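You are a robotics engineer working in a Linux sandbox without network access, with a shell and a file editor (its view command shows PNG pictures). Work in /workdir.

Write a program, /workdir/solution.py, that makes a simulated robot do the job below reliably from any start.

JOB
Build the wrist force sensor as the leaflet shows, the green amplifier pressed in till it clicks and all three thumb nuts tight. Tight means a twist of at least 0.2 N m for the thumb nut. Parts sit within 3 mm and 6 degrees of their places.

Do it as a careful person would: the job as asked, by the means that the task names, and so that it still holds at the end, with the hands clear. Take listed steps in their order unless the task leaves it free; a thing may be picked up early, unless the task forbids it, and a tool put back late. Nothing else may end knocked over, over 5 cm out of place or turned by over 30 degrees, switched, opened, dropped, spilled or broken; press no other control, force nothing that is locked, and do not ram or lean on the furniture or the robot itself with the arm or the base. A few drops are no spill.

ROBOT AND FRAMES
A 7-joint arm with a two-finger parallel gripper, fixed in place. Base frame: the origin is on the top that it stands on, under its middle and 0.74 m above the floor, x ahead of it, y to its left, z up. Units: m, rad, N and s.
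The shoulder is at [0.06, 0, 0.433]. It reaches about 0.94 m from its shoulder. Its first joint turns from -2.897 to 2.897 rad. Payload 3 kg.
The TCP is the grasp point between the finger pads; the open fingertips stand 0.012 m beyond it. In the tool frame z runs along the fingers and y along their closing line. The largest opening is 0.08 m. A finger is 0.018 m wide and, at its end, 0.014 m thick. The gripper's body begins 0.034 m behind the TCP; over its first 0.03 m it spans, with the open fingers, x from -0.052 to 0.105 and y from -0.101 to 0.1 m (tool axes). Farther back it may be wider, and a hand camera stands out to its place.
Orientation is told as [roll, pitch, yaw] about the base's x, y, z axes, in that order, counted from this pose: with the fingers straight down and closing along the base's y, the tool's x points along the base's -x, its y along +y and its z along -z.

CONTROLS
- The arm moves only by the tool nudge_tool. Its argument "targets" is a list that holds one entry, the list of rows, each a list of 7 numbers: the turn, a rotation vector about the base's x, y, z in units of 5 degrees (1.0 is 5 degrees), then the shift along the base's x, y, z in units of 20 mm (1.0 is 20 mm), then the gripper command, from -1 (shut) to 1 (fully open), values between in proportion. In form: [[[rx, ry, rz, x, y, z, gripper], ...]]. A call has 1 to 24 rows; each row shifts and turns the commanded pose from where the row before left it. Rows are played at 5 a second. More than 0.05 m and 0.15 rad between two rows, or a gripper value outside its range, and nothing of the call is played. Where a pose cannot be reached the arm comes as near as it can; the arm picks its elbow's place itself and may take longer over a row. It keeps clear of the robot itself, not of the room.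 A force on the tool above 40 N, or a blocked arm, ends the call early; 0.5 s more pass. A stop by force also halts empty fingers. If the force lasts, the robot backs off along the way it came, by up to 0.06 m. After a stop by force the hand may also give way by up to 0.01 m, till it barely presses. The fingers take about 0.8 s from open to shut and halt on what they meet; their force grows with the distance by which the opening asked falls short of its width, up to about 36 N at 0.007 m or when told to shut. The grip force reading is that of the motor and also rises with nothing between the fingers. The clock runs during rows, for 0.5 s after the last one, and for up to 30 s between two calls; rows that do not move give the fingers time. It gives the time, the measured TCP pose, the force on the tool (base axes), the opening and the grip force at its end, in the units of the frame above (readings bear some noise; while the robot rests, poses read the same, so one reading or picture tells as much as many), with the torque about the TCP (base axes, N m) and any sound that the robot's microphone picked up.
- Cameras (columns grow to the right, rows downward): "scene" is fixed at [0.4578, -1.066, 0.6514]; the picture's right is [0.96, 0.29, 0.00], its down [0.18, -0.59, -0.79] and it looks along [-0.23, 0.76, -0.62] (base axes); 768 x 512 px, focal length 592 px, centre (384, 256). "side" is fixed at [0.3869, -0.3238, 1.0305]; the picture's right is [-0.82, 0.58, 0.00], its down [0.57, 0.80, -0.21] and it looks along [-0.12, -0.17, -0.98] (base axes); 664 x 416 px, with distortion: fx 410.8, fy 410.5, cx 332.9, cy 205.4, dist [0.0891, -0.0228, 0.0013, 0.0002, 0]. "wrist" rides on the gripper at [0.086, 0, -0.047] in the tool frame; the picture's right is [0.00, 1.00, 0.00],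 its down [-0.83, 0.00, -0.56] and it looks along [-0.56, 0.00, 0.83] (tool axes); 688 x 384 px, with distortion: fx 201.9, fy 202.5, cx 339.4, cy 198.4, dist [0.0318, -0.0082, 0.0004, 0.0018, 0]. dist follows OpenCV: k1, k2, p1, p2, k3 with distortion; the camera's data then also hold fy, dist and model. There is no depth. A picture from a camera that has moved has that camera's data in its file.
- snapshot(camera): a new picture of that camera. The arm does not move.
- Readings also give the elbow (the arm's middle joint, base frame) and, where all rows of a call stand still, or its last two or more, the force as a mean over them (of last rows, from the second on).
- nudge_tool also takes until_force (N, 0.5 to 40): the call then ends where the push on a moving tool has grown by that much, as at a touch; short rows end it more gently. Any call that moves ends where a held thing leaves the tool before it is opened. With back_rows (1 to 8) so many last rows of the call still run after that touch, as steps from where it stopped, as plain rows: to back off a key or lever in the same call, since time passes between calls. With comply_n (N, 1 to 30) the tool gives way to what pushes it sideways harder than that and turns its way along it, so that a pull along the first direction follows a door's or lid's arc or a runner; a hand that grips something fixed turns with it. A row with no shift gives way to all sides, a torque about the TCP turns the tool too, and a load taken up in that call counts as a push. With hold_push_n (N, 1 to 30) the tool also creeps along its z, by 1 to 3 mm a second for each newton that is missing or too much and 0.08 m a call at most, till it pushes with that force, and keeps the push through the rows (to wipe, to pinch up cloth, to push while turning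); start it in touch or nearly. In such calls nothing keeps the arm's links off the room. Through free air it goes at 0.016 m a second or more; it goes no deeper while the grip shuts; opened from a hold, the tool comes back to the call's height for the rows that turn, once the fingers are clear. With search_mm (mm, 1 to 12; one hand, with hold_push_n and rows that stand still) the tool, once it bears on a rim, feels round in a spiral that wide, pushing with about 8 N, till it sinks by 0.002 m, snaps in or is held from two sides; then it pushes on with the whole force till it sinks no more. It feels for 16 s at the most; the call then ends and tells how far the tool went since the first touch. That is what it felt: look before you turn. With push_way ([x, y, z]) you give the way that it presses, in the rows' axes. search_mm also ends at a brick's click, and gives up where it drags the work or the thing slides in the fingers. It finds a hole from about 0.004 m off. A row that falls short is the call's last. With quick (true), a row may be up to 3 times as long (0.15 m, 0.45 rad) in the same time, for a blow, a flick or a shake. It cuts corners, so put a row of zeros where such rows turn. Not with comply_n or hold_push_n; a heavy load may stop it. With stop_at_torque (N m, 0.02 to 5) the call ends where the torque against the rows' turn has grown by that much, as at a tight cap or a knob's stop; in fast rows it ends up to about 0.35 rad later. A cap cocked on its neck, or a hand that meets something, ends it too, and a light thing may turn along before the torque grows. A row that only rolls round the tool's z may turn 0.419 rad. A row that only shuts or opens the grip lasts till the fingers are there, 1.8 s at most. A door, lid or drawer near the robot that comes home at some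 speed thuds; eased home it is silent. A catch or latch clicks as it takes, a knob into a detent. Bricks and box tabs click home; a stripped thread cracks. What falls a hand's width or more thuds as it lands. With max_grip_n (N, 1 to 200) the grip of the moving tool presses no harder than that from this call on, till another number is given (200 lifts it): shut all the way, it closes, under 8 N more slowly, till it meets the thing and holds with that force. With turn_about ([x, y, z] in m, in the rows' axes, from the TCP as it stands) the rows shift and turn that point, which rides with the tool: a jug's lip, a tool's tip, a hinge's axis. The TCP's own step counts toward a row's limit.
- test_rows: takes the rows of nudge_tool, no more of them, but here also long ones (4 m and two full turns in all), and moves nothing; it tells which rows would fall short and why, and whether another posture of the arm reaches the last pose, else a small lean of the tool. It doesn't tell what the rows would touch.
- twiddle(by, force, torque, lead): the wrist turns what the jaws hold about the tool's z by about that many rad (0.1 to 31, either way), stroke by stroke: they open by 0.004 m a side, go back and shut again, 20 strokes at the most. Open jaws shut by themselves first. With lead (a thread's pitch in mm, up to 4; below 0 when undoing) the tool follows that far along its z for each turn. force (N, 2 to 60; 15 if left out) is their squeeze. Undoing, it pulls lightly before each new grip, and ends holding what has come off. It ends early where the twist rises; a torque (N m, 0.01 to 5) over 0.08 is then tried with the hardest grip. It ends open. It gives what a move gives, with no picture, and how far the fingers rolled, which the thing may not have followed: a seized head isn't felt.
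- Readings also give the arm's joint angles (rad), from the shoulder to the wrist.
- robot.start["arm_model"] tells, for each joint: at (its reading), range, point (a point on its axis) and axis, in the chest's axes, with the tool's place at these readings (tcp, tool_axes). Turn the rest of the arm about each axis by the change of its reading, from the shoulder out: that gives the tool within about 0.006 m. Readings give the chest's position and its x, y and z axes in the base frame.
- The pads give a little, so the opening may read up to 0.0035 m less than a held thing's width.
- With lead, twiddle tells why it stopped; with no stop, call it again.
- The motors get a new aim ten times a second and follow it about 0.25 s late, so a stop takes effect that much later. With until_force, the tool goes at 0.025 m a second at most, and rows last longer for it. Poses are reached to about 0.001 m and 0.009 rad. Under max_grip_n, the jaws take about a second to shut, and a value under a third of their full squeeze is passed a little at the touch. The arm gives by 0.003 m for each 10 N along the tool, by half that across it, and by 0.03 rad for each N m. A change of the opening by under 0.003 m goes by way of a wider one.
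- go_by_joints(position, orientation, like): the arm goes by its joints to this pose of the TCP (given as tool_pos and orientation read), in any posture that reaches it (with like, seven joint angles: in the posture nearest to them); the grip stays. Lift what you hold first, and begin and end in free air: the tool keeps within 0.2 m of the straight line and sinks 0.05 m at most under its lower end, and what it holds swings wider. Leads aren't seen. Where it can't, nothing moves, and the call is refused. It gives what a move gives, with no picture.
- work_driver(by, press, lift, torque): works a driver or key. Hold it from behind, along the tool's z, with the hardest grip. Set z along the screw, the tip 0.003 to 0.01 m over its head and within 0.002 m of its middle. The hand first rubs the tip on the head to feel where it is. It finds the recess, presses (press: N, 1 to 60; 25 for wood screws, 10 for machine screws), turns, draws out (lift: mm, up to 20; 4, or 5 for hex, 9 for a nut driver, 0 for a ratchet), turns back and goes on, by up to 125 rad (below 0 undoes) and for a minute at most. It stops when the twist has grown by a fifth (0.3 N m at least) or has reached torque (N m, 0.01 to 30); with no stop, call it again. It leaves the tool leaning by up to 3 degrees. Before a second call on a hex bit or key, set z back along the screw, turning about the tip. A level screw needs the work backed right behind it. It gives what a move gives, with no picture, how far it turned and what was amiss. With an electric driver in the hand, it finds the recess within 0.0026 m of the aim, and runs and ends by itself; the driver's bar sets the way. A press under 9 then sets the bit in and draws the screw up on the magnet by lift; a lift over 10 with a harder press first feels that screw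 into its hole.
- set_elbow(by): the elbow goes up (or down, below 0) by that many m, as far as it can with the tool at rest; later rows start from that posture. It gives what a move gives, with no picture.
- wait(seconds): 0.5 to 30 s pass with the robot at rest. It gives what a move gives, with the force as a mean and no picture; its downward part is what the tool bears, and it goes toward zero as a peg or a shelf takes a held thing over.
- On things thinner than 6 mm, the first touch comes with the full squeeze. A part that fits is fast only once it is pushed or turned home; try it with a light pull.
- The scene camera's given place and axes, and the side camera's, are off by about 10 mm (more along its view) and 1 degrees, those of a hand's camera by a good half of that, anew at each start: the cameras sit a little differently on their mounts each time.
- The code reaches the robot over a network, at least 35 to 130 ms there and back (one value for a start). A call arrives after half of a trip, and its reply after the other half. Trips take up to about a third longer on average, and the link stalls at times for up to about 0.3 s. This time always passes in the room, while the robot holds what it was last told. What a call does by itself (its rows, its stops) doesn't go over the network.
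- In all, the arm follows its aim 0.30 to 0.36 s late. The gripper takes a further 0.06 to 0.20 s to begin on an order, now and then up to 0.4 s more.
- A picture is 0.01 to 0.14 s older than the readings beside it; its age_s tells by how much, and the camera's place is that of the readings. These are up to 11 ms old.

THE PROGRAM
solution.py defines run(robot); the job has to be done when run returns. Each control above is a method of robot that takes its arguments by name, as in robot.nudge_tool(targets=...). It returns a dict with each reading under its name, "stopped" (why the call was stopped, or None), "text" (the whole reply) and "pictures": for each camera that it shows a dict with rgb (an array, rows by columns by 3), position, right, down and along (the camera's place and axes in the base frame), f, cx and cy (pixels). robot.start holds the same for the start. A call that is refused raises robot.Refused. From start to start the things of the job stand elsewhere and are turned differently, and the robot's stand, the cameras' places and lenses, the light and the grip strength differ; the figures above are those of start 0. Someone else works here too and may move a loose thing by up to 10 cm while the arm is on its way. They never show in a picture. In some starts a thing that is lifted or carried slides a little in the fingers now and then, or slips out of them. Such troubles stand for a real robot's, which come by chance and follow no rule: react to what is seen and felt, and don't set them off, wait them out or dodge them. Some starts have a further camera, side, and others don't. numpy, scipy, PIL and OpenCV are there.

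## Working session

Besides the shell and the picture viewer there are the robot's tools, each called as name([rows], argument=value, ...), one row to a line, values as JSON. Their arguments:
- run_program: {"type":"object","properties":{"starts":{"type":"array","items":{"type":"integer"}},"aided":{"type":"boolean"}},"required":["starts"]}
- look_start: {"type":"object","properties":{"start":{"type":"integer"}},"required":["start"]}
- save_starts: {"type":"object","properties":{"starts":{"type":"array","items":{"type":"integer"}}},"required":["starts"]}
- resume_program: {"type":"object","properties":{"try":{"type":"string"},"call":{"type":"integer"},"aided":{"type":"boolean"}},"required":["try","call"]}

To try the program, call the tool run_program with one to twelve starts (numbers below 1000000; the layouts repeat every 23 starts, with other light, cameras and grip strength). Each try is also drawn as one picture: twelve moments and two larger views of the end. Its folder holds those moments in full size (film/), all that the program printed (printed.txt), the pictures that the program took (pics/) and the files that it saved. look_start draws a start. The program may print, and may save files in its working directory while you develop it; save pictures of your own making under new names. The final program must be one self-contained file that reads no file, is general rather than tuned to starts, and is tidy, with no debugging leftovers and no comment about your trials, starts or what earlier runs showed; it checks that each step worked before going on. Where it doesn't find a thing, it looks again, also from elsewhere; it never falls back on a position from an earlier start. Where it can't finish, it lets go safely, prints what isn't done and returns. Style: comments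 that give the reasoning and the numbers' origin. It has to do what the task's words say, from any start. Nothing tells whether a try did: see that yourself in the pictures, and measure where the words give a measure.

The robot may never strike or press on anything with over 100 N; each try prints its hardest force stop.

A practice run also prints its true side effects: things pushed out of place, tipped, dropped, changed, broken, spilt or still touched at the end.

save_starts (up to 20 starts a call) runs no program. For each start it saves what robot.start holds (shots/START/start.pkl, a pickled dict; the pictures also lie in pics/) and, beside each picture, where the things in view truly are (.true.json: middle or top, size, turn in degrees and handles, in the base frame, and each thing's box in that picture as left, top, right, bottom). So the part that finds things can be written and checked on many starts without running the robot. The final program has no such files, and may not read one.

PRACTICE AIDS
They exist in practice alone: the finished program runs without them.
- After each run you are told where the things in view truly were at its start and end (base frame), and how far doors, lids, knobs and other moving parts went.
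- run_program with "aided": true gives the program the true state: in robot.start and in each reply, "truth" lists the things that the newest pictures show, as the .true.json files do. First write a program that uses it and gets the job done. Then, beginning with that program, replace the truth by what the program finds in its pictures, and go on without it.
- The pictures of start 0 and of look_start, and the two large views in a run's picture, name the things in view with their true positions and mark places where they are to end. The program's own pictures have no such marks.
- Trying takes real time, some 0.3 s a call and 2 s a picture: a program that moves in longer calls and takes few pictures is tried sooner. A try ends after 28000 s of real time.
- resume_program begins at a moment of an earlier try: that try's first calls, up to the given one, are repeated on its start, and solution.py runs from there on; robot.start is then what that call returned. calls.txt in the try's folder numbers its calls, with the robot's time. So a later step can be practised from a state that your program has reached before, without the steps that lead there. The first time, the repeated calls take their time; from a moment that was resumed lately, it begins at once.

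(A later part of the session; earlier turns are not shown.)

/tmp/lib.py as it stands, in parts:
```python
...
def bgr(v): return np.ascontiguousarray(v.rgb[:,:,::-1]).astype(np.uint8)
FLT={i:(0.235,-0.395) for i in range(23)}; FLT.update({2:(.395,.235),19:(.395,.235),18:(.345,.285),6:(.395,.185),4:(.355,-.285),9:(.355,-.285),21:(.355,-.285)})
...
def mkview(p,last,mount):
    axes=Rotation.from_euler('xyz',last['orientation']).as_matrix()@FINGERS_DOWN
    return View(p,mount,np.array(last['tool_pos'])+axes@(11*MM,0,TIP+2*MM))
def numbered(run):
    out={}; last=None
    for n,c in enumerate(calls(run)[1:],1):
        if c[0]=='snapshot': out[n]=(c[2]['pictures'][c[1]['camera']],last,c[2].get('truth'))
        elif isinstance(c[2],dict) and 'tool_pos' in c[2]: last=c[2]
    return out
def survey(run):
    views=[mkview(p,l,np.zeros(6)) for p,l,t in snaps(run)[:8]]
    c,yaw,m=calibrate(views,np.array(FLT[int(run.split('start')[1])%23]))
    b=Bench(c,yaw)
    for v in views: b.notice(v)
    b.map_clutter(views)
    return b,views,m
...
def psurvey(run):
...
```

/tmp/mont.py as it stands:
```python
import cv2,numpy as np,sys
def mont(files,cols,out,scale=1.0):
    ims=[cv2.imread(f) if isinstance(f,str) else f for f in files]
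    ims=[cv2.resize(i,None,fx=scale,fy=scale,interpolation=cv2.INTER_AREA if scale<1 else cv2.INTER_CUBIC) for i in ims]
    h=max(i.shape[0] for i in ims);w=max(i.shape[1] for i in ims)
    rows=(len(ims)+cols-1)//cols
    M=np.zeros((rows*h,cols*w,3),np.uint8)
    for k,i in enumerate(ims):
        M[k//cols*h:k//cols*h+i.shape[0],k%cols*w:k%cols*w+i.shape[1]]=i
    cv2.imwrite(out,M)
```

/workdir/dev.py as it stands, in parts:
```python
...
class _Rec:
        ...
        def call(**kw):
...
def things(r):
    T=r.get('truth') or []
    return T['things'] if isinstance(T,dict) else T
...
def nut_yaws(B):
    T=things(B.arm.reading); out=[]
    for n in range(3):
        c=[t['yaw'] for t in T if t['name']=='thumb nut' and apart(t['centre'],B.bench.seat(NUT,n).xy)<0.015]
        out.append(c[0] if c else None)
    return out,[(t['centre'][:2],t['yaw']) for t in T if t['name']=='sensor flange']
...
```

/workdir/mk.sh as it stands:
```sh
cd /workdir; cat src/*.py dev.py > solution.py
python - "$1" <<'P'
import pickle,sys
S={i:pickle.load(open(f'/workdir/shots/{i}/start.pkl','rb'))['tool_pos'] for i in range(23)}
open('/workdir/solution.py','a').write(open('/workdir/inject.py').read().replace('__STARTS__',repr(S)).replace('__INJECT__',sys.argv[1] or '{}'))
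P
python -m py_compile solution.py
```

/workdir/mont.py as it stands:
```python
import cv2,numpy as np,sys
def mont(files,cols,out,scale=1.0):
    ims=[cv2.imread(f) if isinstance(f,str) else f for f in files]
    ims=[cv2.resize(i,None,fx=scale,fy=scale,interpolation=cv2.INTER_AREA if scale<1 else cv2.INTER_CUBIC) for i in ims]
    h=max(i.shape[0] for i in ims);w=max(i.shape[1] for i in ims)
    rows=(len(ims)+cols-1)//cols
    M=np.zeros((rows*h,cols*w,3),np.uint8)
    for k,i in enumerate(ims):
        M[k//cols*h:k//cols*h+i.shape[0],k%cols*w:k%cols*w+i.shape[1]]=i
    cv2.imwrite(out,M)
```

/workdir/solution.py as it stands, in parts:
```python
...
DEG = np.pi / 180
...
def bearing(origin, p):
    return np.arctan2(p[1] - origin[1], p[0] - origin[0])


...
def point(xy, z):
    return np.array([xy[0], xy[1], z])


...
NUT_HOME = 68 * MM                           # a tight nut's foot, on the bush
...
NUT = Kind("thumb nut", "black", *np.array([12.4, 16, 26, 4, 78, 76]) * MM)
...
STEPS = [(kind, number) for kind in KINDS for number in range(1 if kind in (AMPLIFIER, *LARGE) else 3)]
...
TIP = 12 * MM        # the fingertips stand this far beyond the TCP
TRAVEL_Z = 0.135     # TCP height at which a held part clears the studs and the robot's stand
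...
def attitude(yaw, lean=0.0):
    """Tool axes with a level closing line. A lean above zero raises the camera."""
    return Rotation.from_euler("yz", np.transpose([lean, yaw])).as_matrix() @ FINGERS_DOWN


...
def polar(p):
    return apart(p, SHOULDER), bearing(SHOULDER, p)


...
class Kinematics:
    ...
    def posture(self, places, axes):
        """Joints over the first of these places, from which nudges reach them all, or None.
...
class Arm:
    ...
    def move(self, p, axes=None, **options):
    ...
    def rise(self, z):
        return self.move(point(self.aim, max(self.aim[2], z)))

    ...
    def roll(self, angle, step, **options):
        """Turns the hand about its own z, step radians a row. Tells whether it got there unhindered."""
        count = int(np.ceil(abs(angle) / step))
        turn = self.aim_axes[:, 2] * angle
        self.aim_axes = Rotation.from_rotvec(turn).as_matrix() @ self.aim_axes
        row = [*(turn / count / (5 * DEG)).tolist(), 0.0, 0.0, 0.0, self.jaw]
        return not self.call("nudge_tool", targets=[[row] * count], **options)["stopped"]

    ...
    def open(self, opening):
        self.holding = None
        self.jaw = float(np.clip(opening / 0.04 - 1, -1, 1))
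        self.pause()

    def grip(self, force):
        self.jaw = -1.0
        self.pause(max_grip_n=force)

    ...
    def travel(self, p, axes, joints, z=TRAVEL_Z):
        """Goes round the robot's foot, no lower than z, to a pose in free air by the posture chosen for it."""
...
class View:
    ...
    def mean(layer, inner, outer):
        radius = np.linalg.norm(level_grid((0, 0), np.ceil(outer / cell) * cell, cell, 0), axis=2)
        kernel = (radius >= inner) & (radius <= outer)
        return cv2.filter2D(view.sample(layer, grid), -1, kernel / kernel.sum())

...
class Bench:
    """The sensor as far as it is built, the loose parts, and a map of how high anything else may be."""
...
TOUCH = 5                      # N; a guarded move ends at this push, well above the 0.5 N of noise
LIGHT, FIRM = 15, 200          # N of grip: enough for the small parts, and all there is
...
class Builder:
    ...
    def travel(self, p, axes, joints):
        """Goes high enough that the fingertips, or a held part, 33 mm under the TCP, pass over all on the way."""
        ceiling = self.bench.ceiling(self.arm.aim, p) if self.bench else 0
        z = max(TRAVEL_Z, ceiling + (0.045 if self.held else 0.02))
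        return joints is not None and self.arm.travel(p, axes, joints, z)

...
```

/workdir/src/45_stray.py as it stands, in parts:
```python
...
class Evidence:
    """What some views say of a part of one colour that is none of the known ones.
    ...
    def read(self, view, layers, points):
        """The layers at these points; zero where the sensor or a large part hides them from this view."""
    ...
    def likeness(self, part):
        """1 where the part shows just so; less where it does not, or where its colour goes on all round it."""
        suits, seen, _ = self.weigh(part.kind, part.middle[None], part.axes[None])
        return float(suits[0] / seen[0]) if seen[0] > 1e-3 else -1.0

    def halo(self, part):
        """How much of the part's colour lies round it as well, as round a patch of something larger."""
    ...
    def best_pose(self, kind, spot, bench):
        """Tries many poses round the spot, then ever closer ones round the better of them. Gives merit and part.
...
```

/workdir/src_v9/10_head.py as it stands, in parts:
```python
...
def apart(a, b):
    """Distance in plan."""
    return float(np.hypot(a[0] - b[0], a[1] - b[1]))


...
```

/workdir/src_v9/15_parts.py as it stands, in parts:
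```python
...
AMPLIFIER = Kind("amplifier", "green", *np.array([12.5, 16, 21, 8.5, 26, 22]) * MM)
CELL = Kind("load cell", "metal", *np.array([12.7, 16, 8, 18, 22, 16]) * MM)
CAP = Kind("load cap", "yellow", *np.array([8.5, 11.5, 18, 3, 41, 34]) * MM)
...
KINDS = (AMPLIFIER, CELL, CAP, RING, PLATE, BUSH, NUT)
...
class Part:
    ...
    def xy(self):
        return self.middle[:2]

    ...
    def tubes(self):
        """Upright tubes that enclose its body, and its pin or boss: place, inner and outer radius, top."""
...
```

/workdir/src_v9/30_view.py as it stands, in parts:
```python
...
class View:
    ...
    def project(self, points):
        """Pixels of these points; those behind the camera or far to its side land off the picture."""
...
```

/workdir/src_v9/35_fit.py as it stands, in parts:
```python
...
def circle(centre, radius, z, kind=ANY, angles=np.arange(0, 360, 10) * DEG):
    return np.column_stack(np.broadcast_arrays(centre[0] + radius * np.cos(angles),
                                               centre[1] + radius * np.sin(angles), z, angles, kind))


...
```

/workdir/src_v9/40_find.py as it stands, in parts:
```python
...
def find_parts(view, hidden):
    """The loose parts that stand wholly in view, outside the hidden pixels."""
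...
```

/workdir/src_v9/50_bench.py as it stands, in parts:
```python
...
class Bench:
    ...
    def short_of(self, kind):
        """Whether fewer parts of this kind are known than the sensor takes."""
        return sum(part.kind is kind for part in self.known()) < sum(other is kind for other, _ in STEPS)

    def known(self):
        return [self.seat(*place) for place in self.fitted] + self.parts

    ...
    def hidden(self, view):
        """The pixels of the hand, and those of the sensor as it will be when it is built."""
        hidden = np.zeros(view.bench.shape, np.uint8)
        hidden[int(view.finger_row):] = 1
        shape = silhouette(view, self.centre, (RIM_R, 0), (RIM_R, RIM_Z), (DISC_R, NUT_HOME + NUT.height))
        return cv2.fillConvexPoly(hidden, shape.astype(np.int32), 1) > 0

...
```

View /workdir/v/a.png

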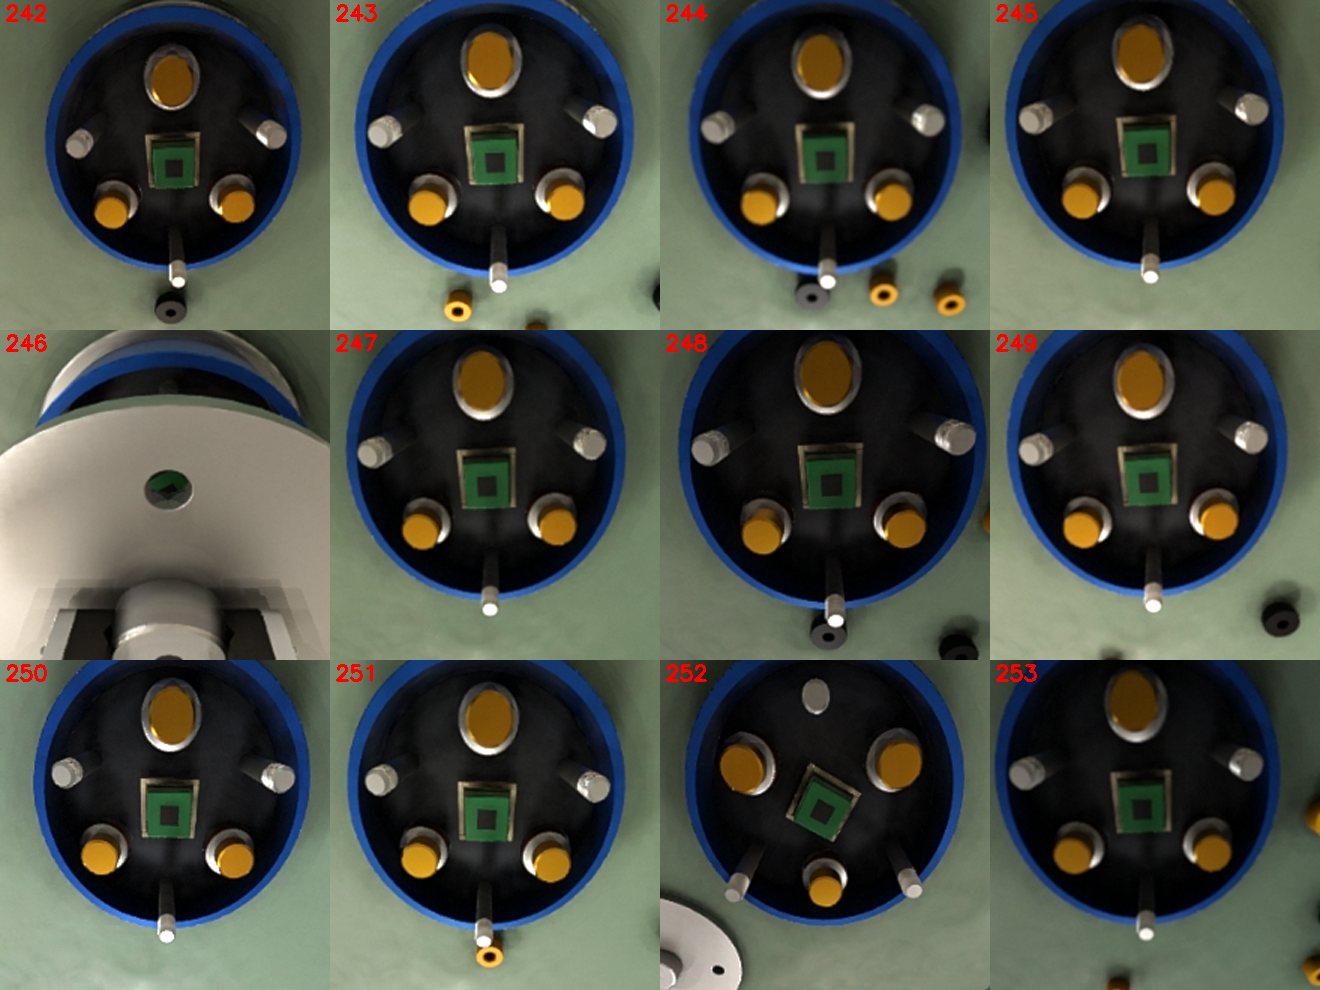

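```bash
cd /workdir && sed -n 105,292p src/20_arm.py; cat exph.py | head -40
```

```text
            if joints is None or not self.safe(joints):
                return None
        return joints

    def posture(self, places, axes):
        """Joints over the first of these places, from which nudges reach them all, or None.

        The plain posture cannot come nearer than about 0.29 m. There the forearm is rolled to put
        the wrist outside, to that side for which the last joint can make up.
        """
        plain = self.seed(places[0], axes)
        roll = 2.3 * np.sign(plain[6] - (self.low[6] + self.high[6]) / 2)
        for seed in (plain, plain + roll * np.array([0, 0, 0, 0, 1, 0, -1])):
            above = over(places[0], seed)
            joints = self.solve(above, axes, seed)
            if joints is not None and rolled(joints) == rolled(seed):
                if self.chain([(p, axes) for p in (above, *places)], joints) is not None:
                    return joints
        return None

    def unrolled(self, joints, reach=GATE):
        """The plain posture outside this rolled one, with the hand upright and turned much the same."""
        at, axes, *_ = self.forward(joints)
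        seed = self.seed(at, axes)
        seed[6] = np.clip(joints[6] + joints[4], self.low[6] + 0.3, self.high[6] - 0.3)
        return self.solve(gate(at, reach), attitude(seed[0] - seed[6]), seed)

    def legs(self, first, last):
        """Postures on the way to the last one, the farthest first, each with the share of the way that it makes.

        A long move in or out by the joints strays from its height, so no leg makes more than 0.18 m of it.
        """
        start, goal = self.forward(first)[0], self.forward(last)[0]
        (r0, b0), (r1, b1) = polar(start), polar(goal)
        plain = not rolled(first) and not rolled(last)
        for share in np.array([1, 0.5, 0.27, 0.15]) / (1 + plain * int(abs(r1 - r0) / 0.18)):
            seed = first + share * (last - first)
            via = point(SHOULDER + (r0 + share * (r1 - r0)) * heading(b0 + share * (b1 - b0)), goal[2])
            joints = self.solve(via, self.forward(seed)[1], seed) if plain and share < 1 else None
            yield seed if joints is None else joints, share


class Arm:
    """Keeps the commanded pose (aim), as the rows of a nudge count from it."""

    def __init__(self, robot):
        self.robot = robot
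        self.kinematics = Kinematics(robot.start)
        self.reading = robot.start
        self.aim, self.aim_axes = self.at, self.axes
        self.jaw = 1.0
        self.holding = None   # the width of what the fingers hold
        self.snapped = False

    @property
    def at(self):
        return np.array(self.reading["tool_pos"])

    @property
    def axes(self):
        return Rotation.from_euler("xyz", self.reading["orientation"]).as_matrix() @ FINGERS_DOWN

    @property
    def joints(self):
        return np.array(self.reading["joint angles"])

    @property
    def width(self):
        return self.reading["gripper_width"]

    @property
    def force(self):
        return np.array(self.reading.get("mean force", self.reading["ft_force"]))

    def call(self, control, **arguments):
        self.reading = getattr(self.robot, control)(**arguments)
        text = self.reading["text"]
        self.snapped |= any("heard" in line and ("snap" in line or "click" in line) for line in text.splitlines())
        if self.reading["stopped"] or "out of reach" in text or "hold_push_n" in arguments:
            self.aim, self.aim_axes = self.at, self.axes
        if self.holding and ("left the tool" in text or self.width < 0.4 * self.holding):
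            self.holding = None
            raise Dropped
        return self.reading

    def follow(self, poses, step=0.025, still=0, **options):
        """Goes straight from pose to pose, step metres a row. Tells whether it got there unhindered."""
        rows, last, last_axes = [], self.aim, self.aim_axes
        for p, axes in poses:
            shift, turn = p - last, Rotation.from_matrix(axes @ last_axes.T).as_rotvec()
            count = int(np.ceil(max(np.linalg.norm(shift) / step, np.linalg.norm(turn) / 0.13) - 0.004))
            if count:
                rows += [[*(turn / count / (5 * DEG)).tolist(), *(shift / count / 0.02).tolist(), self.jaw]] * count
                last, last_axes = p, axes
        rows += [[0.0] * 6 + [self.jaw]] * still
        for first in range(0, len(rows), 24):
            reply = self.call("nudge_tool", targets=[rows[first:first + 24]], **options)
            if reply["stopped"] or "out of reach" in reply["text"]:
                return False
        self.aim, self.aim_axes = last, last_axes
        return True

    def move(self, p, axes=None, **options):
        start, start_axes = self.aim, self.aim_axes
        if self.follow([(p, start_axes if axes is None else axes)], **options):
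            return True
        if axes is None and "on the row's line" in self.reading["text"]:   # a touch leaves the aim on that line
            way = (p - start) / np.linalg.norm(p - start)
            self.aim, self.aim_axes = start + way * ((self.at - start) @ way), start_axes
        return False

    def shift(self, by, **options):
        return self.move(self.aim + by, **options)

    def rise(self, z):
        return self.move(point(self.aim, max(self.aim[2], z)))

    def settle(self, p):
        """The joints stick, and leave the tool up to 1 mm off its aim: aim off until it is there."""
        for _ in range(4):
            if apart(p, self.at) < 0.45 * MM or np.linalg.norm(self.force) > 4:
                break
            self.shift(0.6 * point(p - self.at, 0).clip(-2 * MM, 2 * MM), still=1)

    def roll(self, angle, step, **options):
        """Turns the hand about its own z, step radians a row. Tells whether it got there unhindered."""
        count = int(np.ceil(abs(angle) / step))
        turn = self.aim_axes[:, 2] * angle
        self.aim_axes = Rotation.from_rotvec(turn).as_matrix() @ self.aim_axes
        row = [*(turn / count / (5 * DEG)).tolist(), 0.0, 0.0, 0.0, self.jaw]
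        return not self.call("nudge_tool", targets=[[row] * count], **options)["stopped"]

    def pause(self, rows=2, **options):
        return self.call("nudge_tool", targets=[[[0.0] * 6 + [self.jaw]] * rows], **options)

    def open(self, opening):
        self.holding = None
        self.jaw = float(np.clip(opening / 0.04 - 1, -1, 1))
        self.pause()

    def grip(self, force):
        self.jaw = -1.0
        self.pause(max_grip_n=force)

    def go(self, joints):
        """One move by the joints. Tells whether the robot has agreed to it."""
        p, axes, *_ = self.kinematics.forward(joints)
        orientation = Rotation.from_matrix(axes @ FINGERS_DOWN).as_euler("xyz")
        try:
            self.call("go_by_joints", position=p.tolist(), orientation=orientation.tolist(), like=joints.tolist())
        except self.robot.Refused:
            return False
        if not self.reading["stopped"]:
            self.aim, self.aim_axes = p, axes
        return True

    def swing(self, joints):
        """Goes to this posture, keeping its height. Where a long leg is refused, shorter ones may do."""
        for _ in range(12 * (joints is not None)):
            made = next((share for leg, share in self.kinematics.legs(self.joints, joints) if self.go(leg)), None)
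            if made is None or self.reading["stopped"]:
                break
            if made == 1:
                return True
        return False

    def unroll(self):
        """Brings the arm into the plain posture. Where that fails, it tries higher up and farther out."""
        for reach in GATE + np.array([0, 0.03, 0.06]):
            if not rolled(self.joints) or self.swing(self.kinematics.unrolled(self.joints, reach)):
                return True
            self.rise(TRAVEL_Z)
        return False

    def withdraw(self, z):
        """Rises to z, and goes out to the gate in the plain posture. A rolled one cannot rise far."""
        return self.rise(TRAVEL_Z) and self.unroll() and self.move(gate(point(self.aim, max(z, self.aim[2]))))

    def travel(self, p, axes, joints, z=TRAVEL_Z):
        """Goes round the robot's foot, no lower than z, to a pose in free air by the posture chosen for it."""
        plain = self.kinematics.unrolled(joints) if rolled(joints) else joints
        if plain is None:
            return False
        place, turn, *_ = self.kinematics.forward(plain)
        z = max(z, place[2], self.aim[2])
        stages = [self.kinematics.solve(point(place, z), turn, plain)] if z > place[2] + 10 * MM else []
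        stages += [plain, joints] if rolled(joints) else [plain]
        return self.withdraw(z) and all(map(self.swing, stages)) and self.move(p, axes)
def yaws(B):
    T=things(B.arm.reading); out=[]
    for n in range(3):
        c=[t['yaw'] for t in T if t['name']=='thumb nut' and apart(t['centre'],B.bench.seat(NUT,n).xy)<0.015]
        out.append(c[0] if c else None)
    f=[(t['centre'][:2],t['yaw']) for t in T if t['name']=='sensor flange']
    return out,f
def goto(B,n,turn=1.0):
    a=B.arm; seat=B.bench.seat(NUT,n); ax=attitude(polar(seat.xy)[1]+turn); tcp=point(seat.xy,NUT_HOME+NUT.grip+TIP); up=point(tcp,TRAVEL_Z)
    a.open(0.034); B.travel(up,ax,a.kinematics.posture((up,tcp),ax)); a.move(tcp,step=0.005,until_force=TOUCH); return tcp
```

```bash
cd /workdir && cat > diag.py <<'E'

def setup(robot):
    robot=_Rec(robot); B=Builder(robot); a=B.arm
    T=things(robot.start); f=[t for t in T if t['name']=='sensor flange'][0]; nuts=[t for t in T if t['name']=='thumb nut']
    c=np.array(f['centre'][:2]); b=B.bench=Bench(c,round(bearing(c,nuts[0]['centre'])/(30*DEG))*30*DEG)
    b.clutter=np.zeros_like(b.heights); b.bare=np.ones_like(b.heights,np.uint8); b.fitted=list(STEPS); a.kinematics.open_side=polar(c)[1]
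    B.follow_flange=lambda:None; b.better_place=lambda v:None
    return B
def run(robot):
    B=setup(robot); a=B.arm
    for n in range(3):
        seat=B.bench.seat(NUT,n); ax=attitude(polar(seat.xy)[1]+1); tcp=point(seat.xy,NUT_HOME+NUT.grip+TIP); up=point(tcp,TRAVEL_Z)
        a.open(0.034); B.travel(up,ax,a.kinematics.posture((up,tcp),ax)); a.move(tcp,step=0.005,until_force=TOUCH)
        z0=np.mean([a.call('wait',seconds=0.5)['torque'][2] for _ in range(4)]); a.grip(FIRM); out=[]
        for _ in range(26):
            a.roll(0.02,0.02); out.append((a.reading['torque'][2],nut_yaws(B)[0][n]))
            if abs(a.reading['torque'][2])>0.36: break
        print('nut',n,'grip',a.reading['finger_force'],'zero %.3f'%z0,' '.join('%.2f/%s'%o for o in out)); a.open(0.034); a.rise(TRAVEL_Z)
E
cat src/*.py dev.py diag.py > solution.py; python -m py_compile solution.py; tail -1 runs/035_start246/calls.txt
```

```text
816 1628.1 s nudge_tool
```

resume_program(try="035_start246", call=816, aided=true)

```text
start 246: the program ran to its end; ended at 1776 s after 109 calls; force stops 1, the hardest at 40 N; side effects: none; picture: runs/036_start246/film.png
truly, at the start (base frame, m): load cell middle [0.219, -0.17, 0.013], turned 32.0 degrees; load cap middle [0.093, -0.345, 0.006], turned -111.0 degrees; preload bush middle [0.333, -0.044, 0.008], turned -105.0 degrees; load cell middle [0.305, -0.229, 0.013], turned 31.0 degrees; load cap middle [0.144, -0.24, 0.006], turned 12.0 degrees; preload bush middle [0.132, -0.31, 0.008], turned -70.0 degrees; load cell middle [0.328, -0.107, 0.013], turned 140.0 degrees; load cap middle [0.336, -0.445, 0.006], turned 12.0 degrees; preload bush middle [0.171, -0.187, 0.008], turned -144.0 degrees; housing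 ring middle [0.322, -0.559, 0.015], turned 167.0 degrees; tool plate middle [0.103, -0.572, 0.011], turned -87.0 degrees; amplifier module middle [0.367, -0.367, 0.008], turned 85.0 degrees; thumb nut middle [0.27, -0.278, 0.008], turned -164.0 degrees; thumb nut middle [0.114, -0.198, 0.008], turned 170.0 degrees; thumb nut middle [0.057, -0.408, 0.008], turned -21.0 degrees; sensor flange middle [0.235, -0.395, 0.039], turned 90.0 degrees
truly, at the end (base frame, m): load cell middle [0.196, -0.394, 0.028], turned 32.0 degrees; load cap middle [0.196, -0.395, 0.04], turned -111.0 degrees; preload bush middle [0.213, -0.429, 0.061], turned -106.0 degrees; load cell middle [0.254, -0.362, 0.028], turned 33.0 degrees; load cap middle [0.252, -0.427, 0.04], turned -4.0 degrees; preload bush middle [0.276, -0.394, 0.061], turned -70.0 degrees; load cell middle [0.253, -0.427, 0.028], turned 141.0 degrees; load cap middle [0.253, -0.362, 0.04], turned -32.0 degrees; preload bush middle [0.214, -0.357, 0.06], turned -149.0 degrees; housing ring middle [0.234, -0.394, 0.031], turned 166.0 degrees; tool plate middle [0.234, -0.394, 0.057], turned -31.0 degrees; amplifier module middle [0.235, -0.394, 0.03], turned 90.0 degrees; thumb nut middle [0.277, -0.394, 0.076], turned 167.0 degrees; thumb nut middle [0.214, -0.43, 0.076], turned -44.0 degrees; thumb nut middle [0.214, -0.358, 0.076], turned -126.0 degrees; sensor flange middle [0.235, -0.394, 0.039], turned 90.0 degrees
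nut 0 grip 26.1 zero 0.020 0.16/167.0 0.14/167.0 0.10/167.0 0.09/167.0 0.12/167.0 0.00/167.0 0.06/167.0 0.01/167.0 0.08/167.0 0.08/167.0 0.05/167.0 -0.01/167.0 0.04/167.0 0.05/167.0 0.03/167.0 -0.05/167.0 -0.08/167.0 0.00/167.0 0.05/167.0 0.14/167.0 0.11/167.0 0.20/167.0 0.27/167.0 0.21/167.0 0.17/167.0 0.03/167.0
nut 1 grip 26.2 zero 0.013 0.09/-125.0 0.03/-125.0 0.03/-126.0 0.04/-126.0 0.03/-126.0 -0.02/-126.0 -0.05/-126.0 0.03/-126.0 0.11/-126.0 0.13/-126.0 0.10/-127.0 0.11/-128.0 0.18/-128.0 0.22/-129.0 0.29/-129.0 0.22/-129.0 0.26/-129.0 0.19/-129.0 0.13/-129.0 0.19/-129.0 0.20/-129.0 0.18/-129.0 0.11/-129.0 0.16/-129.0 0.11/-129.0 0.08/-129.0
nut 2 grip 26.0 zero 0.007 0.08/-40.0 0.08/-40.0 0.00/-40.0 0.08/-40.0 -0.07/-40.0 -0.02/-40.0 -0.03/-40.0 -0.01/-40.0 0.01/-40.0 0.10/-40.0 0.15/-40.0 0.23/-40.0 0.26/-41.0 0.32/-41.0 0.20/-42.0 0.32/-42.0 0.23/-43.0 0.29/-43.0 0.20/-43.0 0.16/-43.0 0.18/-44.0 0.14/-44.0 0.14/-44.0 0.17/-44.0 0.16/-44.0 0.18/-44.0
```

```bash
cd /workdir && sh mk.sh "{}"
```

```text
(no output)
```

run_program(starts=[246,243,249], aided=true)

```text
start 246: the program ran to its end; ended at 1465 s after 764 calls; force stops 0; side effects: none; picture: runs/037_start246/film.png
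truly, at the start (base frame, m): load cell middle [0.219, -0.17, 0.013], turned 32.0 degrees; load cap middle [0.093, -0.345, 0.006], turned -111.0 degrees; preload bush middle [0.333, -0.044, 0.008], turned -105.0 degrees; load cell middle [0.305, -0.229, 0.013], turned 31.0 degrees; load cap middle [0.144, -0.24, 0.006], turned 12.0 degrees; preload bush middle [0.132, -0.31, 0.008], turned -70.0 degrees; load cell middle [0.328, -0.107, 0.013], turned 140.0 degrees; load cap middle [0.336, -0.445, 0.006], turned 12.0 degrees; preload bush middle [0.171, -0.187, 0.008], turned -144.0 degrees; housing ring middle [0.322, -0.559, 0.015], turned 167.0 degrees; tool plate middle [0.103, -0.572, 0.011], turned -87.0 degrees; amplifier module middle [0.367, -0.367, 0.008], turned 85.0 degrees; thumb nut middle [0.27, -0.278, 0.008], turned -164.0 degrees; thumb nut middle [0.114, -0.198, 0.008], turned 170.0 degrees; thumb nut middle [0.057, -0.408, 0.008], turned -21.0 degrees; sensor flange middle [0.235, -0.395, 0.039], turned 90.0 degrees
truly, at the end (base frame, m): load cell middle [0.197, -0.394, 0.028], turned 32.0 degrees; load cap middle [0.198, -0.394, 0.04], turned -111.0 degrees; preload bush middle [0.213, -0.43, 0.061], turned -100.0 degrees; load cell middle [0.254, -0.362, 0.028], turned 31.0 degrees; load cap middle [0.253, -0.427, 0.04], turned -4.0 degrees; preload bush middle [0.276, -0.394, 0.06], turned -69.0 degrees; load cell middle [0.253, -0.427, 0.028], turned 140.0 degrees; load cap middle [0.254, -0.361, 0.04], turned -34.0 degrees; preload bush middle [0.214, -0.357, 0.06], turned -149.0 degrees; housing ring middle [0.235, -0.395, 0.031], turned 164.0 degrees; tool plate middle [0.235, -0.394, 0.057], turned -30.0 degrees; amplifier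 module middle [0.235, -0.394, 0.03], turned 89.0 degrees; thumb nut middle [0.277, -0.394, 0.076], turned -112.0 degrees; thumb nut middle [0.214, -0.43, 0.076], turned -29.0 degrees; thumb nut middle [0.214, -0.358, 0.076], turned -135.0 degrees; sensor flange middle [0.235, -0.394, 0.039], turned 90.0 degrees

start 243: the program ran to its end; ended at 1413 s after 767 calls; force stops 0; side effects: none; picture: runs/037_start243/film.png
truly, at the start (base frame, m): load cell middle [0.337, -0.079, 0.013], turned 44.0 degrees; load cap middle [0.257, -0.151, 0.006], turned -12.0 degrees; preload bush middle [0.386, -0.368, 0.008], turned 156.0 degrees; load cell middle [0.219, -0.22, 0.013], turned -61.0 degrees; load cap middle [0.276, -0.244, 0.006], turned -35.0 degrees; preload bush middle [0.349, -0.428, 0.008], turned -26.0 degrees; load cell middle [0.243, -0.287, 0.013], turned 78.0 degrees; load cap middle [0.165, -0.25, 0.006], turned -125.0 degrees; preload bush middle [0.12, -0.334, 0.008], turned -111.0 degrees; housing ring middle [0.312, -0.548, 0.015], turned -79.0 degrees; tool plate middle [0.125, -0.606, 0.011], turned -86.0 degrees; amplifier module middle [0.071, -0.323, 0.008], turned 126.0 degrees; thumb nut middle [0.114, -0.425, 0.008], turned -42.0 degrees; thumb nut middle [0.408, -0.43, 0.008], turned -59.0 degrees; thumb nut middle [0.347, -0.27, 0.008], turned -80.0 degrees; sensor flange middle [0.235, -0.395, 0.039], turned 90.0 degrees
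truly, at the end (base frame, m): load cell middle [0.253, -0.428, 0.028], turned 49.0 degrees; load cap middle [0.253, -0.427, 0.04], turned -14.0 degrees; preload bush middle [0.213, -0.43, 0.061], turned 152.0 degrees; load cell middle [0.196, -0.394, 0.028], turned -62.0 degrees; load cap middle [0.253, -0.362, 0.04], turned -36.0 degrees; preload bush middle [0.276, -0.394, 0.06], turned -148.0 degrees; load cell middle [0.253, -0.362, 0.028], turned 94.0 degrees; load cap middle [0.196, -0.394, 0.04], turned 84.0 degrees; preload bush middle [0.214, -0.357, 0.06], turned -98.0 degrees; housing ring middle [0.235, -0.395, 0.031], turned -82.0 degrees; tool plate middle [0.235, -0.393, 0.057], turned -30.0 degrees; thumb nut middle [0.277, -0.394, 0.076], turned 167.0 degrees; thumb nut middle [0.214, -0.431, 0.076], turned 103.0 degrees; thumb nut middle [0.214, -0.358, 0.076], turned 162.0 degrees; sensor flange middle [0.235, -0.394, 0.039], turned 90.0 degrees; tennis ball middle [0.308, -0.708, 0.037], turned 117.0 degrees

start 249: the program ran to its end; ended at 384 s after 223 calls; force stops 0; side effects: none; picture: runs/037_start249/film.png
truly, at the start (base frame, m): load cell middle [0.442, 0.119, 0.013], turned 21.0 degrees; load cap middle [0.051, 0.395, 0.006], turned -148.0 degrees; preload bush middle [0.245, 0.071, 0.008], turned -97.0 degrees; load cell middle [0.261, 0.289, 0.013], turned 15.0 degrees; load cap middle [0.215, 0.295, 0.006], turned -74.0 degrees; preload bush middle [0.439, 0.397, 0.008], turned -163.0 degrees; load cell middle [0.179, 0.388, 0.013], turned -1.0 degrees; load cap middle [0.004, 0.224, 0.006], turned -71.0 degrees; preload bush middle [0.259, 0.207, 0.008], turned -20.0 degrees; housing ring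 middle [0.562, 0.365, 0.015], turned -10.0 degrees; tool plate middle [0.556, 0.204, 0.011], turned -101.0 degrees; amplifier module middle [0.382, 0.125, 0.008], turned -103.0 degrees; thumb nut middle [0.305, 0.345, 0.008], turned 118.0 degrees; thumb nut middle [0.099, 0.296, 0.008], turned 135.0 degrees; thumb nut middle [0.379, 0.051, 0.008], turned -107.0 degrees; sensor flange middle [0.395, 0.235, 0.039], turned 180.0 degrees
truly, at the end (base frame, m): load cell middle [0.362, 0.253, 0.029], turned 20.0 degrees; load cap middle [0.394, 0.196, 0.041], turned -134.0 degrees; preload bush middle [0.245, 0.071, 0.008], turned -97.0 degrees; load cell middle [0.394, 0.197, 0.029], turned 29.0 degrees; load cap middle [0.362, 0.253, 0.041], turned -105.0 degrees; preload bush middle [0.439, 0.397, 0.008], turned -163.0 degrees; load cell middle [0.428, 0.255, 0.029], turned 0.0 degrees; load cap middle [0.004, 0.224, 0.006], turned -71.0 degrees; preload bush middle [0.259, 0.207, 0.008], turned -20.0 degrees; housing ring middle [0.562, 0.365, 0.015], turned -10.0 degrees; tool plate middle [0.556, 0.204, 0.011], turned -101.0 degrees; amplifier module middle [0.395, 0.235, 0.03], turned -91.0 degrees; thumb nut middle [0.305, 0.345, 0.008], turned 118.0 degrees; thumb nut middle [0.099, 0.296, 0.008], turned 135.0 degrees; thumb nut middle [0.379, 0.051, 0.008], turned -107.0 degrees; force sensor leaflet middle [0.374, -0.093, 0.133], turned -177.0 degrees
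Not done, as the load cap is not to be found: load cap 3, housing ring 1, tool plate 1, preload bush 1, preload bush 2, preload bush 3, thumb nut 1, thumb nut 2, thumb nut 3, tightening.
```

```bash
cd /workdir && cp final_v2.py solution.py; grep '^RES' runs/037_start249/out.txt | grep -E "flange|parts|locate|truth" | cut -c1-420; tail -48 runs/037_start249/out.txt | grep -v -E "wait|^RES" | cut -c1-170; cat src/40_find.py | sed -n 1,128p
```

```text
RES flange [394.3  234.76] 89.73409524226487 [ 3.9  4.  -1.5 -9.8 -0.4 15.8]
RES parts 14 [('late', [555.0, 203.0]), ('bush', [438.0, 397.0]), ('cell', [178.0, 390.0]), (' cap', [214.0, 295.0]), (' nut', [377.0, 50.0]), ('ring', [562.0, 365.0]), (' cap', [47.0, 397.0]), (' nut', [96.0, 295.0]), (' nut', [304.0, 344.0]), ('fier', [381.0, 125.0]), ('cell', [442.0, 118.0]), ('cell', [260.0, 290.0]), ('bush', [243.0, 70.0]), ('bush', [258.0, 206.0])]
RES locate load cap [('bush', [721.7, 131.6, 9.7], 90, 0.0), (' cap', [480.6, -84.3, 8.5], 90, -1.11), (' cap', [531.2, -94.2, 8.5], 90, -1.14)]
RES locate load cap [(' cap', [1.8, 224.4, 5.8], 0, 0.31), (' cap', [361.4, 253.5, 39.9], 180, -1.0)]
RES locate load cap [('bush', [711.3, 127.5, 9.8], 90, 0.0), ('bush', [713.5, 139.7, 9.8], 90, 0.0), ('bush', [742.6, 154.5, 9.7], 90, -0.0)]
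 #183 nudge 312.8 (130) [393.8, 198.0, 134.2] [0.0, 0.1, -90.3] F [-0.06, 0.07, -0.1] w 0.0 q [1.2, 0.4, -0.5, 2.7, 0.8, 0.2, 1.5] 
 #184 nudge 316.3 (131) [393.9, 196.9, 66.9] [0.0, 0.1, -90.3] F [0.4, -0.3, 0.3] w 0.0 q [0.9, 0.6, -0.2, 2.5, 1.2, 0.1, 1.2] 
 #185 nudge 318.5 (132) [393.9, 197.1, 58.7] [0.0, 0.0, -90.3] F [-0.8, -0.9, 0.9] w 0.0 q [0.9, 0.6, -0.1, 2.5, 1.2, 0.1, 1.2] STOP
 #186 nudge 320.2 (132) [393.6, 195.5, 134.4] [0.0, 0.1, -90.3] F [0.3, -0.3, 1.3] w 0.0 q [1.2, 0.4, -0.5, 2.7, 0.8, 0.2, 1.5] 
 #187 nudge 321.2 (133) [393.8, 189.3, 135.0] [0.0, 0.1, -90.3] F [0.0, 0.1, 0.6] w 0.0 q [1.2, 0.3, -0.5, 2.7, 0.8, 0.2, 1.5] 
 #189 snap wrist
 #190 nudge 326.0 (135) [393.1, 189.3, 310.9] [0.0, 0.1, -90.3] F [0.7, -0.6, -0.3] w 0.0 q [2.4, 0.9, -1.9, 2.7, 1.0, 1.1, 1.4] 
 #191 go_by 330.0 (136) [460.1, 280.6, 309.6] [-0.1, 0.0, -54.9] F [0.2, -0.2, -0.9] w 0.0 q [0.8, 0.0, -0.2, 2.4, 0.0, 0.7, 1.6] 
 #193 snap wrist
 #194 go_by 334.1 (138) [348.4, 299.9, 310.4] [0.1, 0.1, 35.1] F [-0.2, 0.1, -0.6] w 0.0 q [0.8, -0.2, -0.0, 2.6, -0.0, 0.7, 0.2] 
 #196 snap wrist
 #197 go_by 338.6 (140) [346.3, 201.0, 309.5] [0.0, -0.2, 125.2] F [0.5, 0.5, 0.2] w 0.0 q [0.6, -0.4, -0.0, 2.8, -0.0, 0.7, -1.6] 
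 #199 snap wrist
 #200 go_by 343.2 (142) [440.1, 169.2, 310.1] [0.0, -0.1, -145.1] F [-0.3, -0.4, 0.5] w 0.0 q [0.4, -0.2, -0.0, 2.6, -0.0, 0.7, -3.3] 
 #202 snap wrist
 #203 go_by 351.5 (150) [331.9, 315.6, 310.0] [0.1, 0.1, -119.7] F [-0.2, -0.7, 0.0] w 0.0 q [0.8, -0.2, 0.0, 2.6, 0.0, 0.7, -3.3] 
 #205 snap wrist
 #206 go_by 356.1 (152) [233.3, 304.3, 310.0] [-0.1, 0.3, 150.4] F [-0.3, -0.5, 0.6] w 0.0 q [1.0, -0.4, 0.0, 2.8, 0.0, 0.7, -1.6] 
 #208 snap wrist
 #209 go_by 360.6 (153) [192.7, 394.9, 310.1] [-0.2, 0.1, 60.2] F [0.1, -0.7, 0.5] w 0.0 q [1.2, -0.2, 0.1, 2.6, 0.0, 0.7, 0.2] 
 #211 snap wrist
 #212 go_by 364.6 (155) [302.2, 424.1, 309.7] [0.0, -0.3, -29.6] F [0.5, -0.9, 0.7] w 0.0 q [0.9, 0.0, 0.1, 2.4, -0.0, 0.7, 1.6] 
 #214 snap wrist
 #215 go_by 374.4 (164) [541.5, 83.2, 309.7] [-0.2, 0.0, -80.2] F [0.1, 0.2, -0.3] w 0.0 q [0.5, 0.0, -0.3, 2.4, 0.0, 0.7, 1.6] 
 #217 snap wrist
 #218 go_by 378.5 (166) [448.8, 148.6, 310.3] [0.1, 0.0, 10.0] F [-0.6, 0.1, -0.6] w 0.0 q [0.4, -0.2, -0.0, 2.6, -0.0, 0.7, 0.2] 
 #220 snap wrist
 #221 go_by 383.0 (168) [404.9, 60.1, 309.5] [0.0, 0.1, 99.9] F [0.6, 0.9, 0.8] w 0.0 q [0.2, -0.4, -0.0, 2.8, -0.0, 0.7, -1.6] 
 #223 snap wrist


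# ---------------------------------------------------------------- finding the parts

def silhouette(view, xy, *rings):
    """The picture's outline of a round thing, given as (radius, z) rings."""
    edges = np.concatenate([circle(xy, *ring)[::2, :3] for ring in rings])
    return cv2.convexHull(view.project(edges).astype(np.float32))


def top_face(kind, xy):
    """Points on a part's top that show its colour."""
    return circle(xy, {RING: RING_WALL, PLATE: 28 * MM}.get(kind, 0.7 * kind.radius), kind.height)[:, :3]


def centroid(polygon):
    moments = cv2.moments(polygon)
    return np.array([moments["m10"], moments["m01"]]) / max(moments["m00"], 1e-9)


def colour_masks(view):
    """The pixels of each colour of part. The limits lie midway between that colour and the bench's."""
    black = (view.bright < -1.0) & (view.green < 0.05) | (view.bright < -0.5) & (view.green < -0.06)
    return {"green": (view.green > 0.17) & (view.warm < 0.1),
            "metal": (view.green < -0.07) & ((view.bright > -0.5) | (view.warm > 0.3)),
            "yellow": (view.warm > 0.6) & (view.green > -0.15),
            "blue": view.warm < -0.5,
            "black": black & (abs(view.warm) < 0.25)}


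def match_blob(view, mask, blob, kind):
    """The part of this kind whose silhouette the blob is, or None."""
    rings = [(kind.radius, 0), (kind.radius, kind.height)]
    if kind is CELL:   # its foot is lost in the shade, and its pin stands out
        rings = [(kind.radius, 7 * MM), rings[1], (2.5 * MM, PIN_Z)]
    pixel = centroid(blob)
    xy = seen = view.ground(pixel, kind.height / 2)
    for _ in range(2):   # perspective shifts a large silhouette's centroid off its middle
        if xy is None or polar(xy)[0] > 0.9:
            return None
        shape = silhouette(view, xy, *rings)
        back = view.ground(centroid(shape), kind.height / 2)
        xy = None if back is None else xy + seen - back
    common = cv2.intersectConvexConvex(shape, blob)[0]
    if xy is None or common < 0.65 * (cv2.contourArea(shape) + cv2.contourArea(blob) - common):
        return None
    rim = shape[:, 0] - pixel
    size = np.linalg.norm(rim, axis=1, keepdims=True)
    top = top_face(kind, xy)
    # Pictures on the leaflet have the same colours, but no bench round them.
    if read_pixels(view.bench, pixel + rim * (1.2 + 3 / size)).mean() < 0.55 or view.sample(mask, top).mean() < 0.8:
        return None
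    if kind in (CAP, BUSH):   # both are yellow, but only a bush has a dark hole on top
        hole = view.sample(view.bright, circle(xy, 2 * MM, kind.height)[:, :3]).min()
        if (hole < np.median(view.sample(view.bright, top)) - 0.45) != (kind is BUSH):
            return None
    return Part(kind, point(xy, kind.height / 2), np.eye(3), size.min() / kind.radius)


def find_parts(view, hidden):
    """The loose parts that stand wholly in view, outside the hidden pixels."""
    parts = []
    border = cv2.dilate(hidden.astype(np.uint8), np.ones((3, 3)))
    for colour, mask in colour_masks(view).items():
        kinds = [kind for kind in KINDS if kind.colour == colour]
        mask = cv2.morphologyEx((mask & ~hidden).astype(np.uint8), cv2.MORPH_CLOSE, np.ones((3, 3)))
        for contour in cv2.findContours(mask, cv2.RETR_LIST, cv2.CHAIN_APPROX_NONE)[0]:
            whole = view.inside(contour[:, 0]).all() and not border[contour[:, 0, 1], contour[:, 0, 0]].any()
            if whole and cv2.contourArea(contour, oriented=True) < -8:
                corners = contour + np.array([[-0.4, 0], [0.4, 0], [0, -0.4], [0, 0.4]])   # pixels have a width
                blob = cv2.convexHull(corners.reshape(-1, 2).astype(np.float32))
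                parts += filter(None, (match_blob(view, mask.astype(np.float32), blob, kind) for kind in kinds))
    return parts


def outline_of(kind, view, xy, yaw, swell, foot=0.0):
    """The edges that show well in any light. Blur makes a thing look larger or smaller by the swell."""
    top = foot + kind.height
    if kind is AMPLIFIER:   # its top, and the chip on it
        return np.concatenate([square(xy, 9.9 * MM + swell, top, yaw), square(xy, 4.6 * MM, top, yaw, BRIGHT_OUTSIDE)])
    if kind is CELL:
        return circle(xy, kind.radius + swell, top)
    outline = [far_arc(view, xy, kind.radius + swell, top)]
    if kind is BUSH:
        outline.append(circle(xy, BORE_R, top, BRIGHT_OUTSIDE)[::2])
    if kind is RING:
        inner = far_arc(view, xy, 2 * RING_WALL - kind.radius - swell, top)
        outline.append(circle(xy, 2 * RING_WALL - kind.radius - swell, top, ANY, inner[:, 3] + np.pi))
    if kind is PLATE:
        outline += [circle(xy + STUD_CIRCLE * heading(yaw + turn), BORE_R, top, BRIGHT_OUTSIDE)[::3] for turn in THIRDS]
        outline.append(circle(xy, 3.7 * MM, foot + BOSS_Z, BRIGHT_OUTSIDE)[::3])
    return np.concatenate(outline)


def measure(view, part):
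    """The standing part as its edges in a close view place it, or None if it is not there."""
    kind, xy = part.kind, part.xy

    def suits(yaw):
        if kind is AMPLIFIER:   # a square reaches farthest at its corners
            corners = circle(xy, 11.5 * MM, kind.height, ANY, yaw + np.arange(45, 360, 90) * DEG)
            return view.sample(view.green, corners[:, :3]).sum()
        holes = [circle(xy + STUD_CIRCLE * heading(yaw + turn), 3 * MM, kind.height) for turn in THIRDS]
        return -view.sample(view.bright, np.concatenate(holes)[:, :3]).sum()

    yaw = max(np.arange(0, 120, 2) * DEG, key=suits) if kind in (AMPLIFIER, PLATE) else 0.0
    values, share = fit([view], lambda v, view: outline_of(kind, view, v[:2], v[2], v[3]),
                        [*xy, yaw, 0], [5 * MM, 5 * MM, 0.3, 0.3 * MM], (5, 3, 2))
    return standing(kind, values[:2], values[2]) if share > 0.55 else None


def plate_in_hand(view, held, tcp, axes):
    """The held plate, given in the tool's frame, with the turn about its own axis that this view shows."""
    def outline(values, view):
        turned = Part(PLATE, held.middle, held.axes @ spun(values[3]))
        plate = turned.moved(np.r_[values[0], 0, values[1]], Rotation.from_euler("y", values[2]).as_matrix())
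        plate, top = plate.moved(tcp, axes), PLATE.height / 2
        front = bearing((0, 0), plate.axes.T @ (view.place - plate.middle))
        flank = np.linspace(25, 100, 14) * DEG
        edges = [circle((0, 0), PLATE.radius, top, ANY, front + np.r_[flank, -flank])]
        edges += [circle(STUD_CIRCLE * heading(turn), BORE_R, top, BRIGHT_OUTSIDE)[::2] for turn in shown]
        edges = np.concatenate(edges + [circle((0, 0), 3.7 * MM, BOSS_Z - top, BRIGHT_OUTSIDE)[::3]])
        return np.c_[plate.middle + edges[:, :3] @ plate.axes.T, edges[:, 3] + plate.yaw, edges[:, 4]]

    shown = [turn for turn in THIRDS if held.axes[0, :2] @ heading(turn) > -0.2]   # the holes on the camera's side
    values, share = fit([view], outline, np.zeros(4), [2 * MM, 2 * MM, 3 * DEG, 6 * DEG], (12, 6, 3, 2))
    P('RES in hand', np.round(values[:2] * 1000, 1), np.round(values[2:] / DEG, 1), round(share, 2))  #DEV
    return Part(PLATE, held.middle, held.axes @ spun(values[3])) if share > 0.5 else held
```

```bash
cd /workdir && cat > t76.py <<'E'
from lib import *
run='037_start249'
b,sv,m=survey(run)
N=numbered(run); tgt=(0.004,0.224,0.006)
b.fitted=STEPS[:6]; b.parts=[p for p in b.parts if p.kind not in (CELL,AMPLIFIER,CAP)]
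views=[mkview(N[k][0],N[k][1],m) for k in (205,208,211,214)]
e=Evidence(views,CAP,b.known(),b.tubes())
p=e.best_pose(CAP,np.array(tgt),b)[1]; print(p.middle,e.likeness(p),e.halo(p),b.read(b.bare,p.points).mean())
ims=[]
for v in sv[:4]+views:
    im=bgr(v); cv2.circle(im,tuple(v.project(np.array(tgt)).astype(int).tolist()),12,(0,0,255),1); ims.append(im)
    print([(q.kind.name,q.xy.round(3)) for q in find_parts(v,b.hidden(v)) if apart(q.xy,tgt)<0.03])
cv2.imwrite('v/a.png',np.hstack([np.vstack(ims[:4]),np.vstack(ims[4:])]))
E
python t76.py; cat > t77.py <<'E'
from lib import *
import lib; lib.P=lambda *a:None
FLT[22]=(.185,-.395)
for run in sys.argv[1:]:
    b,F,m=psurvey(run); print(run,len(b.parts),[k.name for k in KINDS if b.short_of(k)],flush=True)
E
(OMP_NUM_THREADS=1 python t77.py $(ls runs | grep ^035) & OMP_NUM_THREADS=1 python t77.py $(ls runs | grep ^028); wait) 2>&1 | sort
```

```text
[0.00174669 0.22438215 0.00578548] 0.6088953978301522 0.0 0.019617638
[]
[]
[]
[]
[]
[('load cap', array([0.001, 0.224]))]
[]
[]
            ~~~~~~~~~^^^^^^^^^^^^^^^^^^^^^^^^^^^^^^^^^^^^^^^^^^^^^^^^^^^^
          ~~~~~~~^^^^^
    b,F,m=psurvey(run); print(run,len(b.parts),[k.name for k in KINDS if b.short_of(k)],flush=True)
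    c,yaw,m=calibrate(views,np.array(FLT[int(run.split('start')[1])%23]))
  File "/workdir/lib.py", line 52, in psurvey
  File "/workdir/t77.py", line 5, in <module>
  File "<string>", line 671, in calibrate
035_start242 14 ['thumb nut']
035_start243 15 []
035_start244 15 []
035_start245 15 []
035_start246 15 []
035_start247 15 []
035_start248 15 []
035_start249 14 ['load cap']
035_start250 15 []
035_start251 15 []
035_start252 15 []
035_start253 15 []
Traceback (most recent call last):
lib.Trouble: the flange is not to be seen
```

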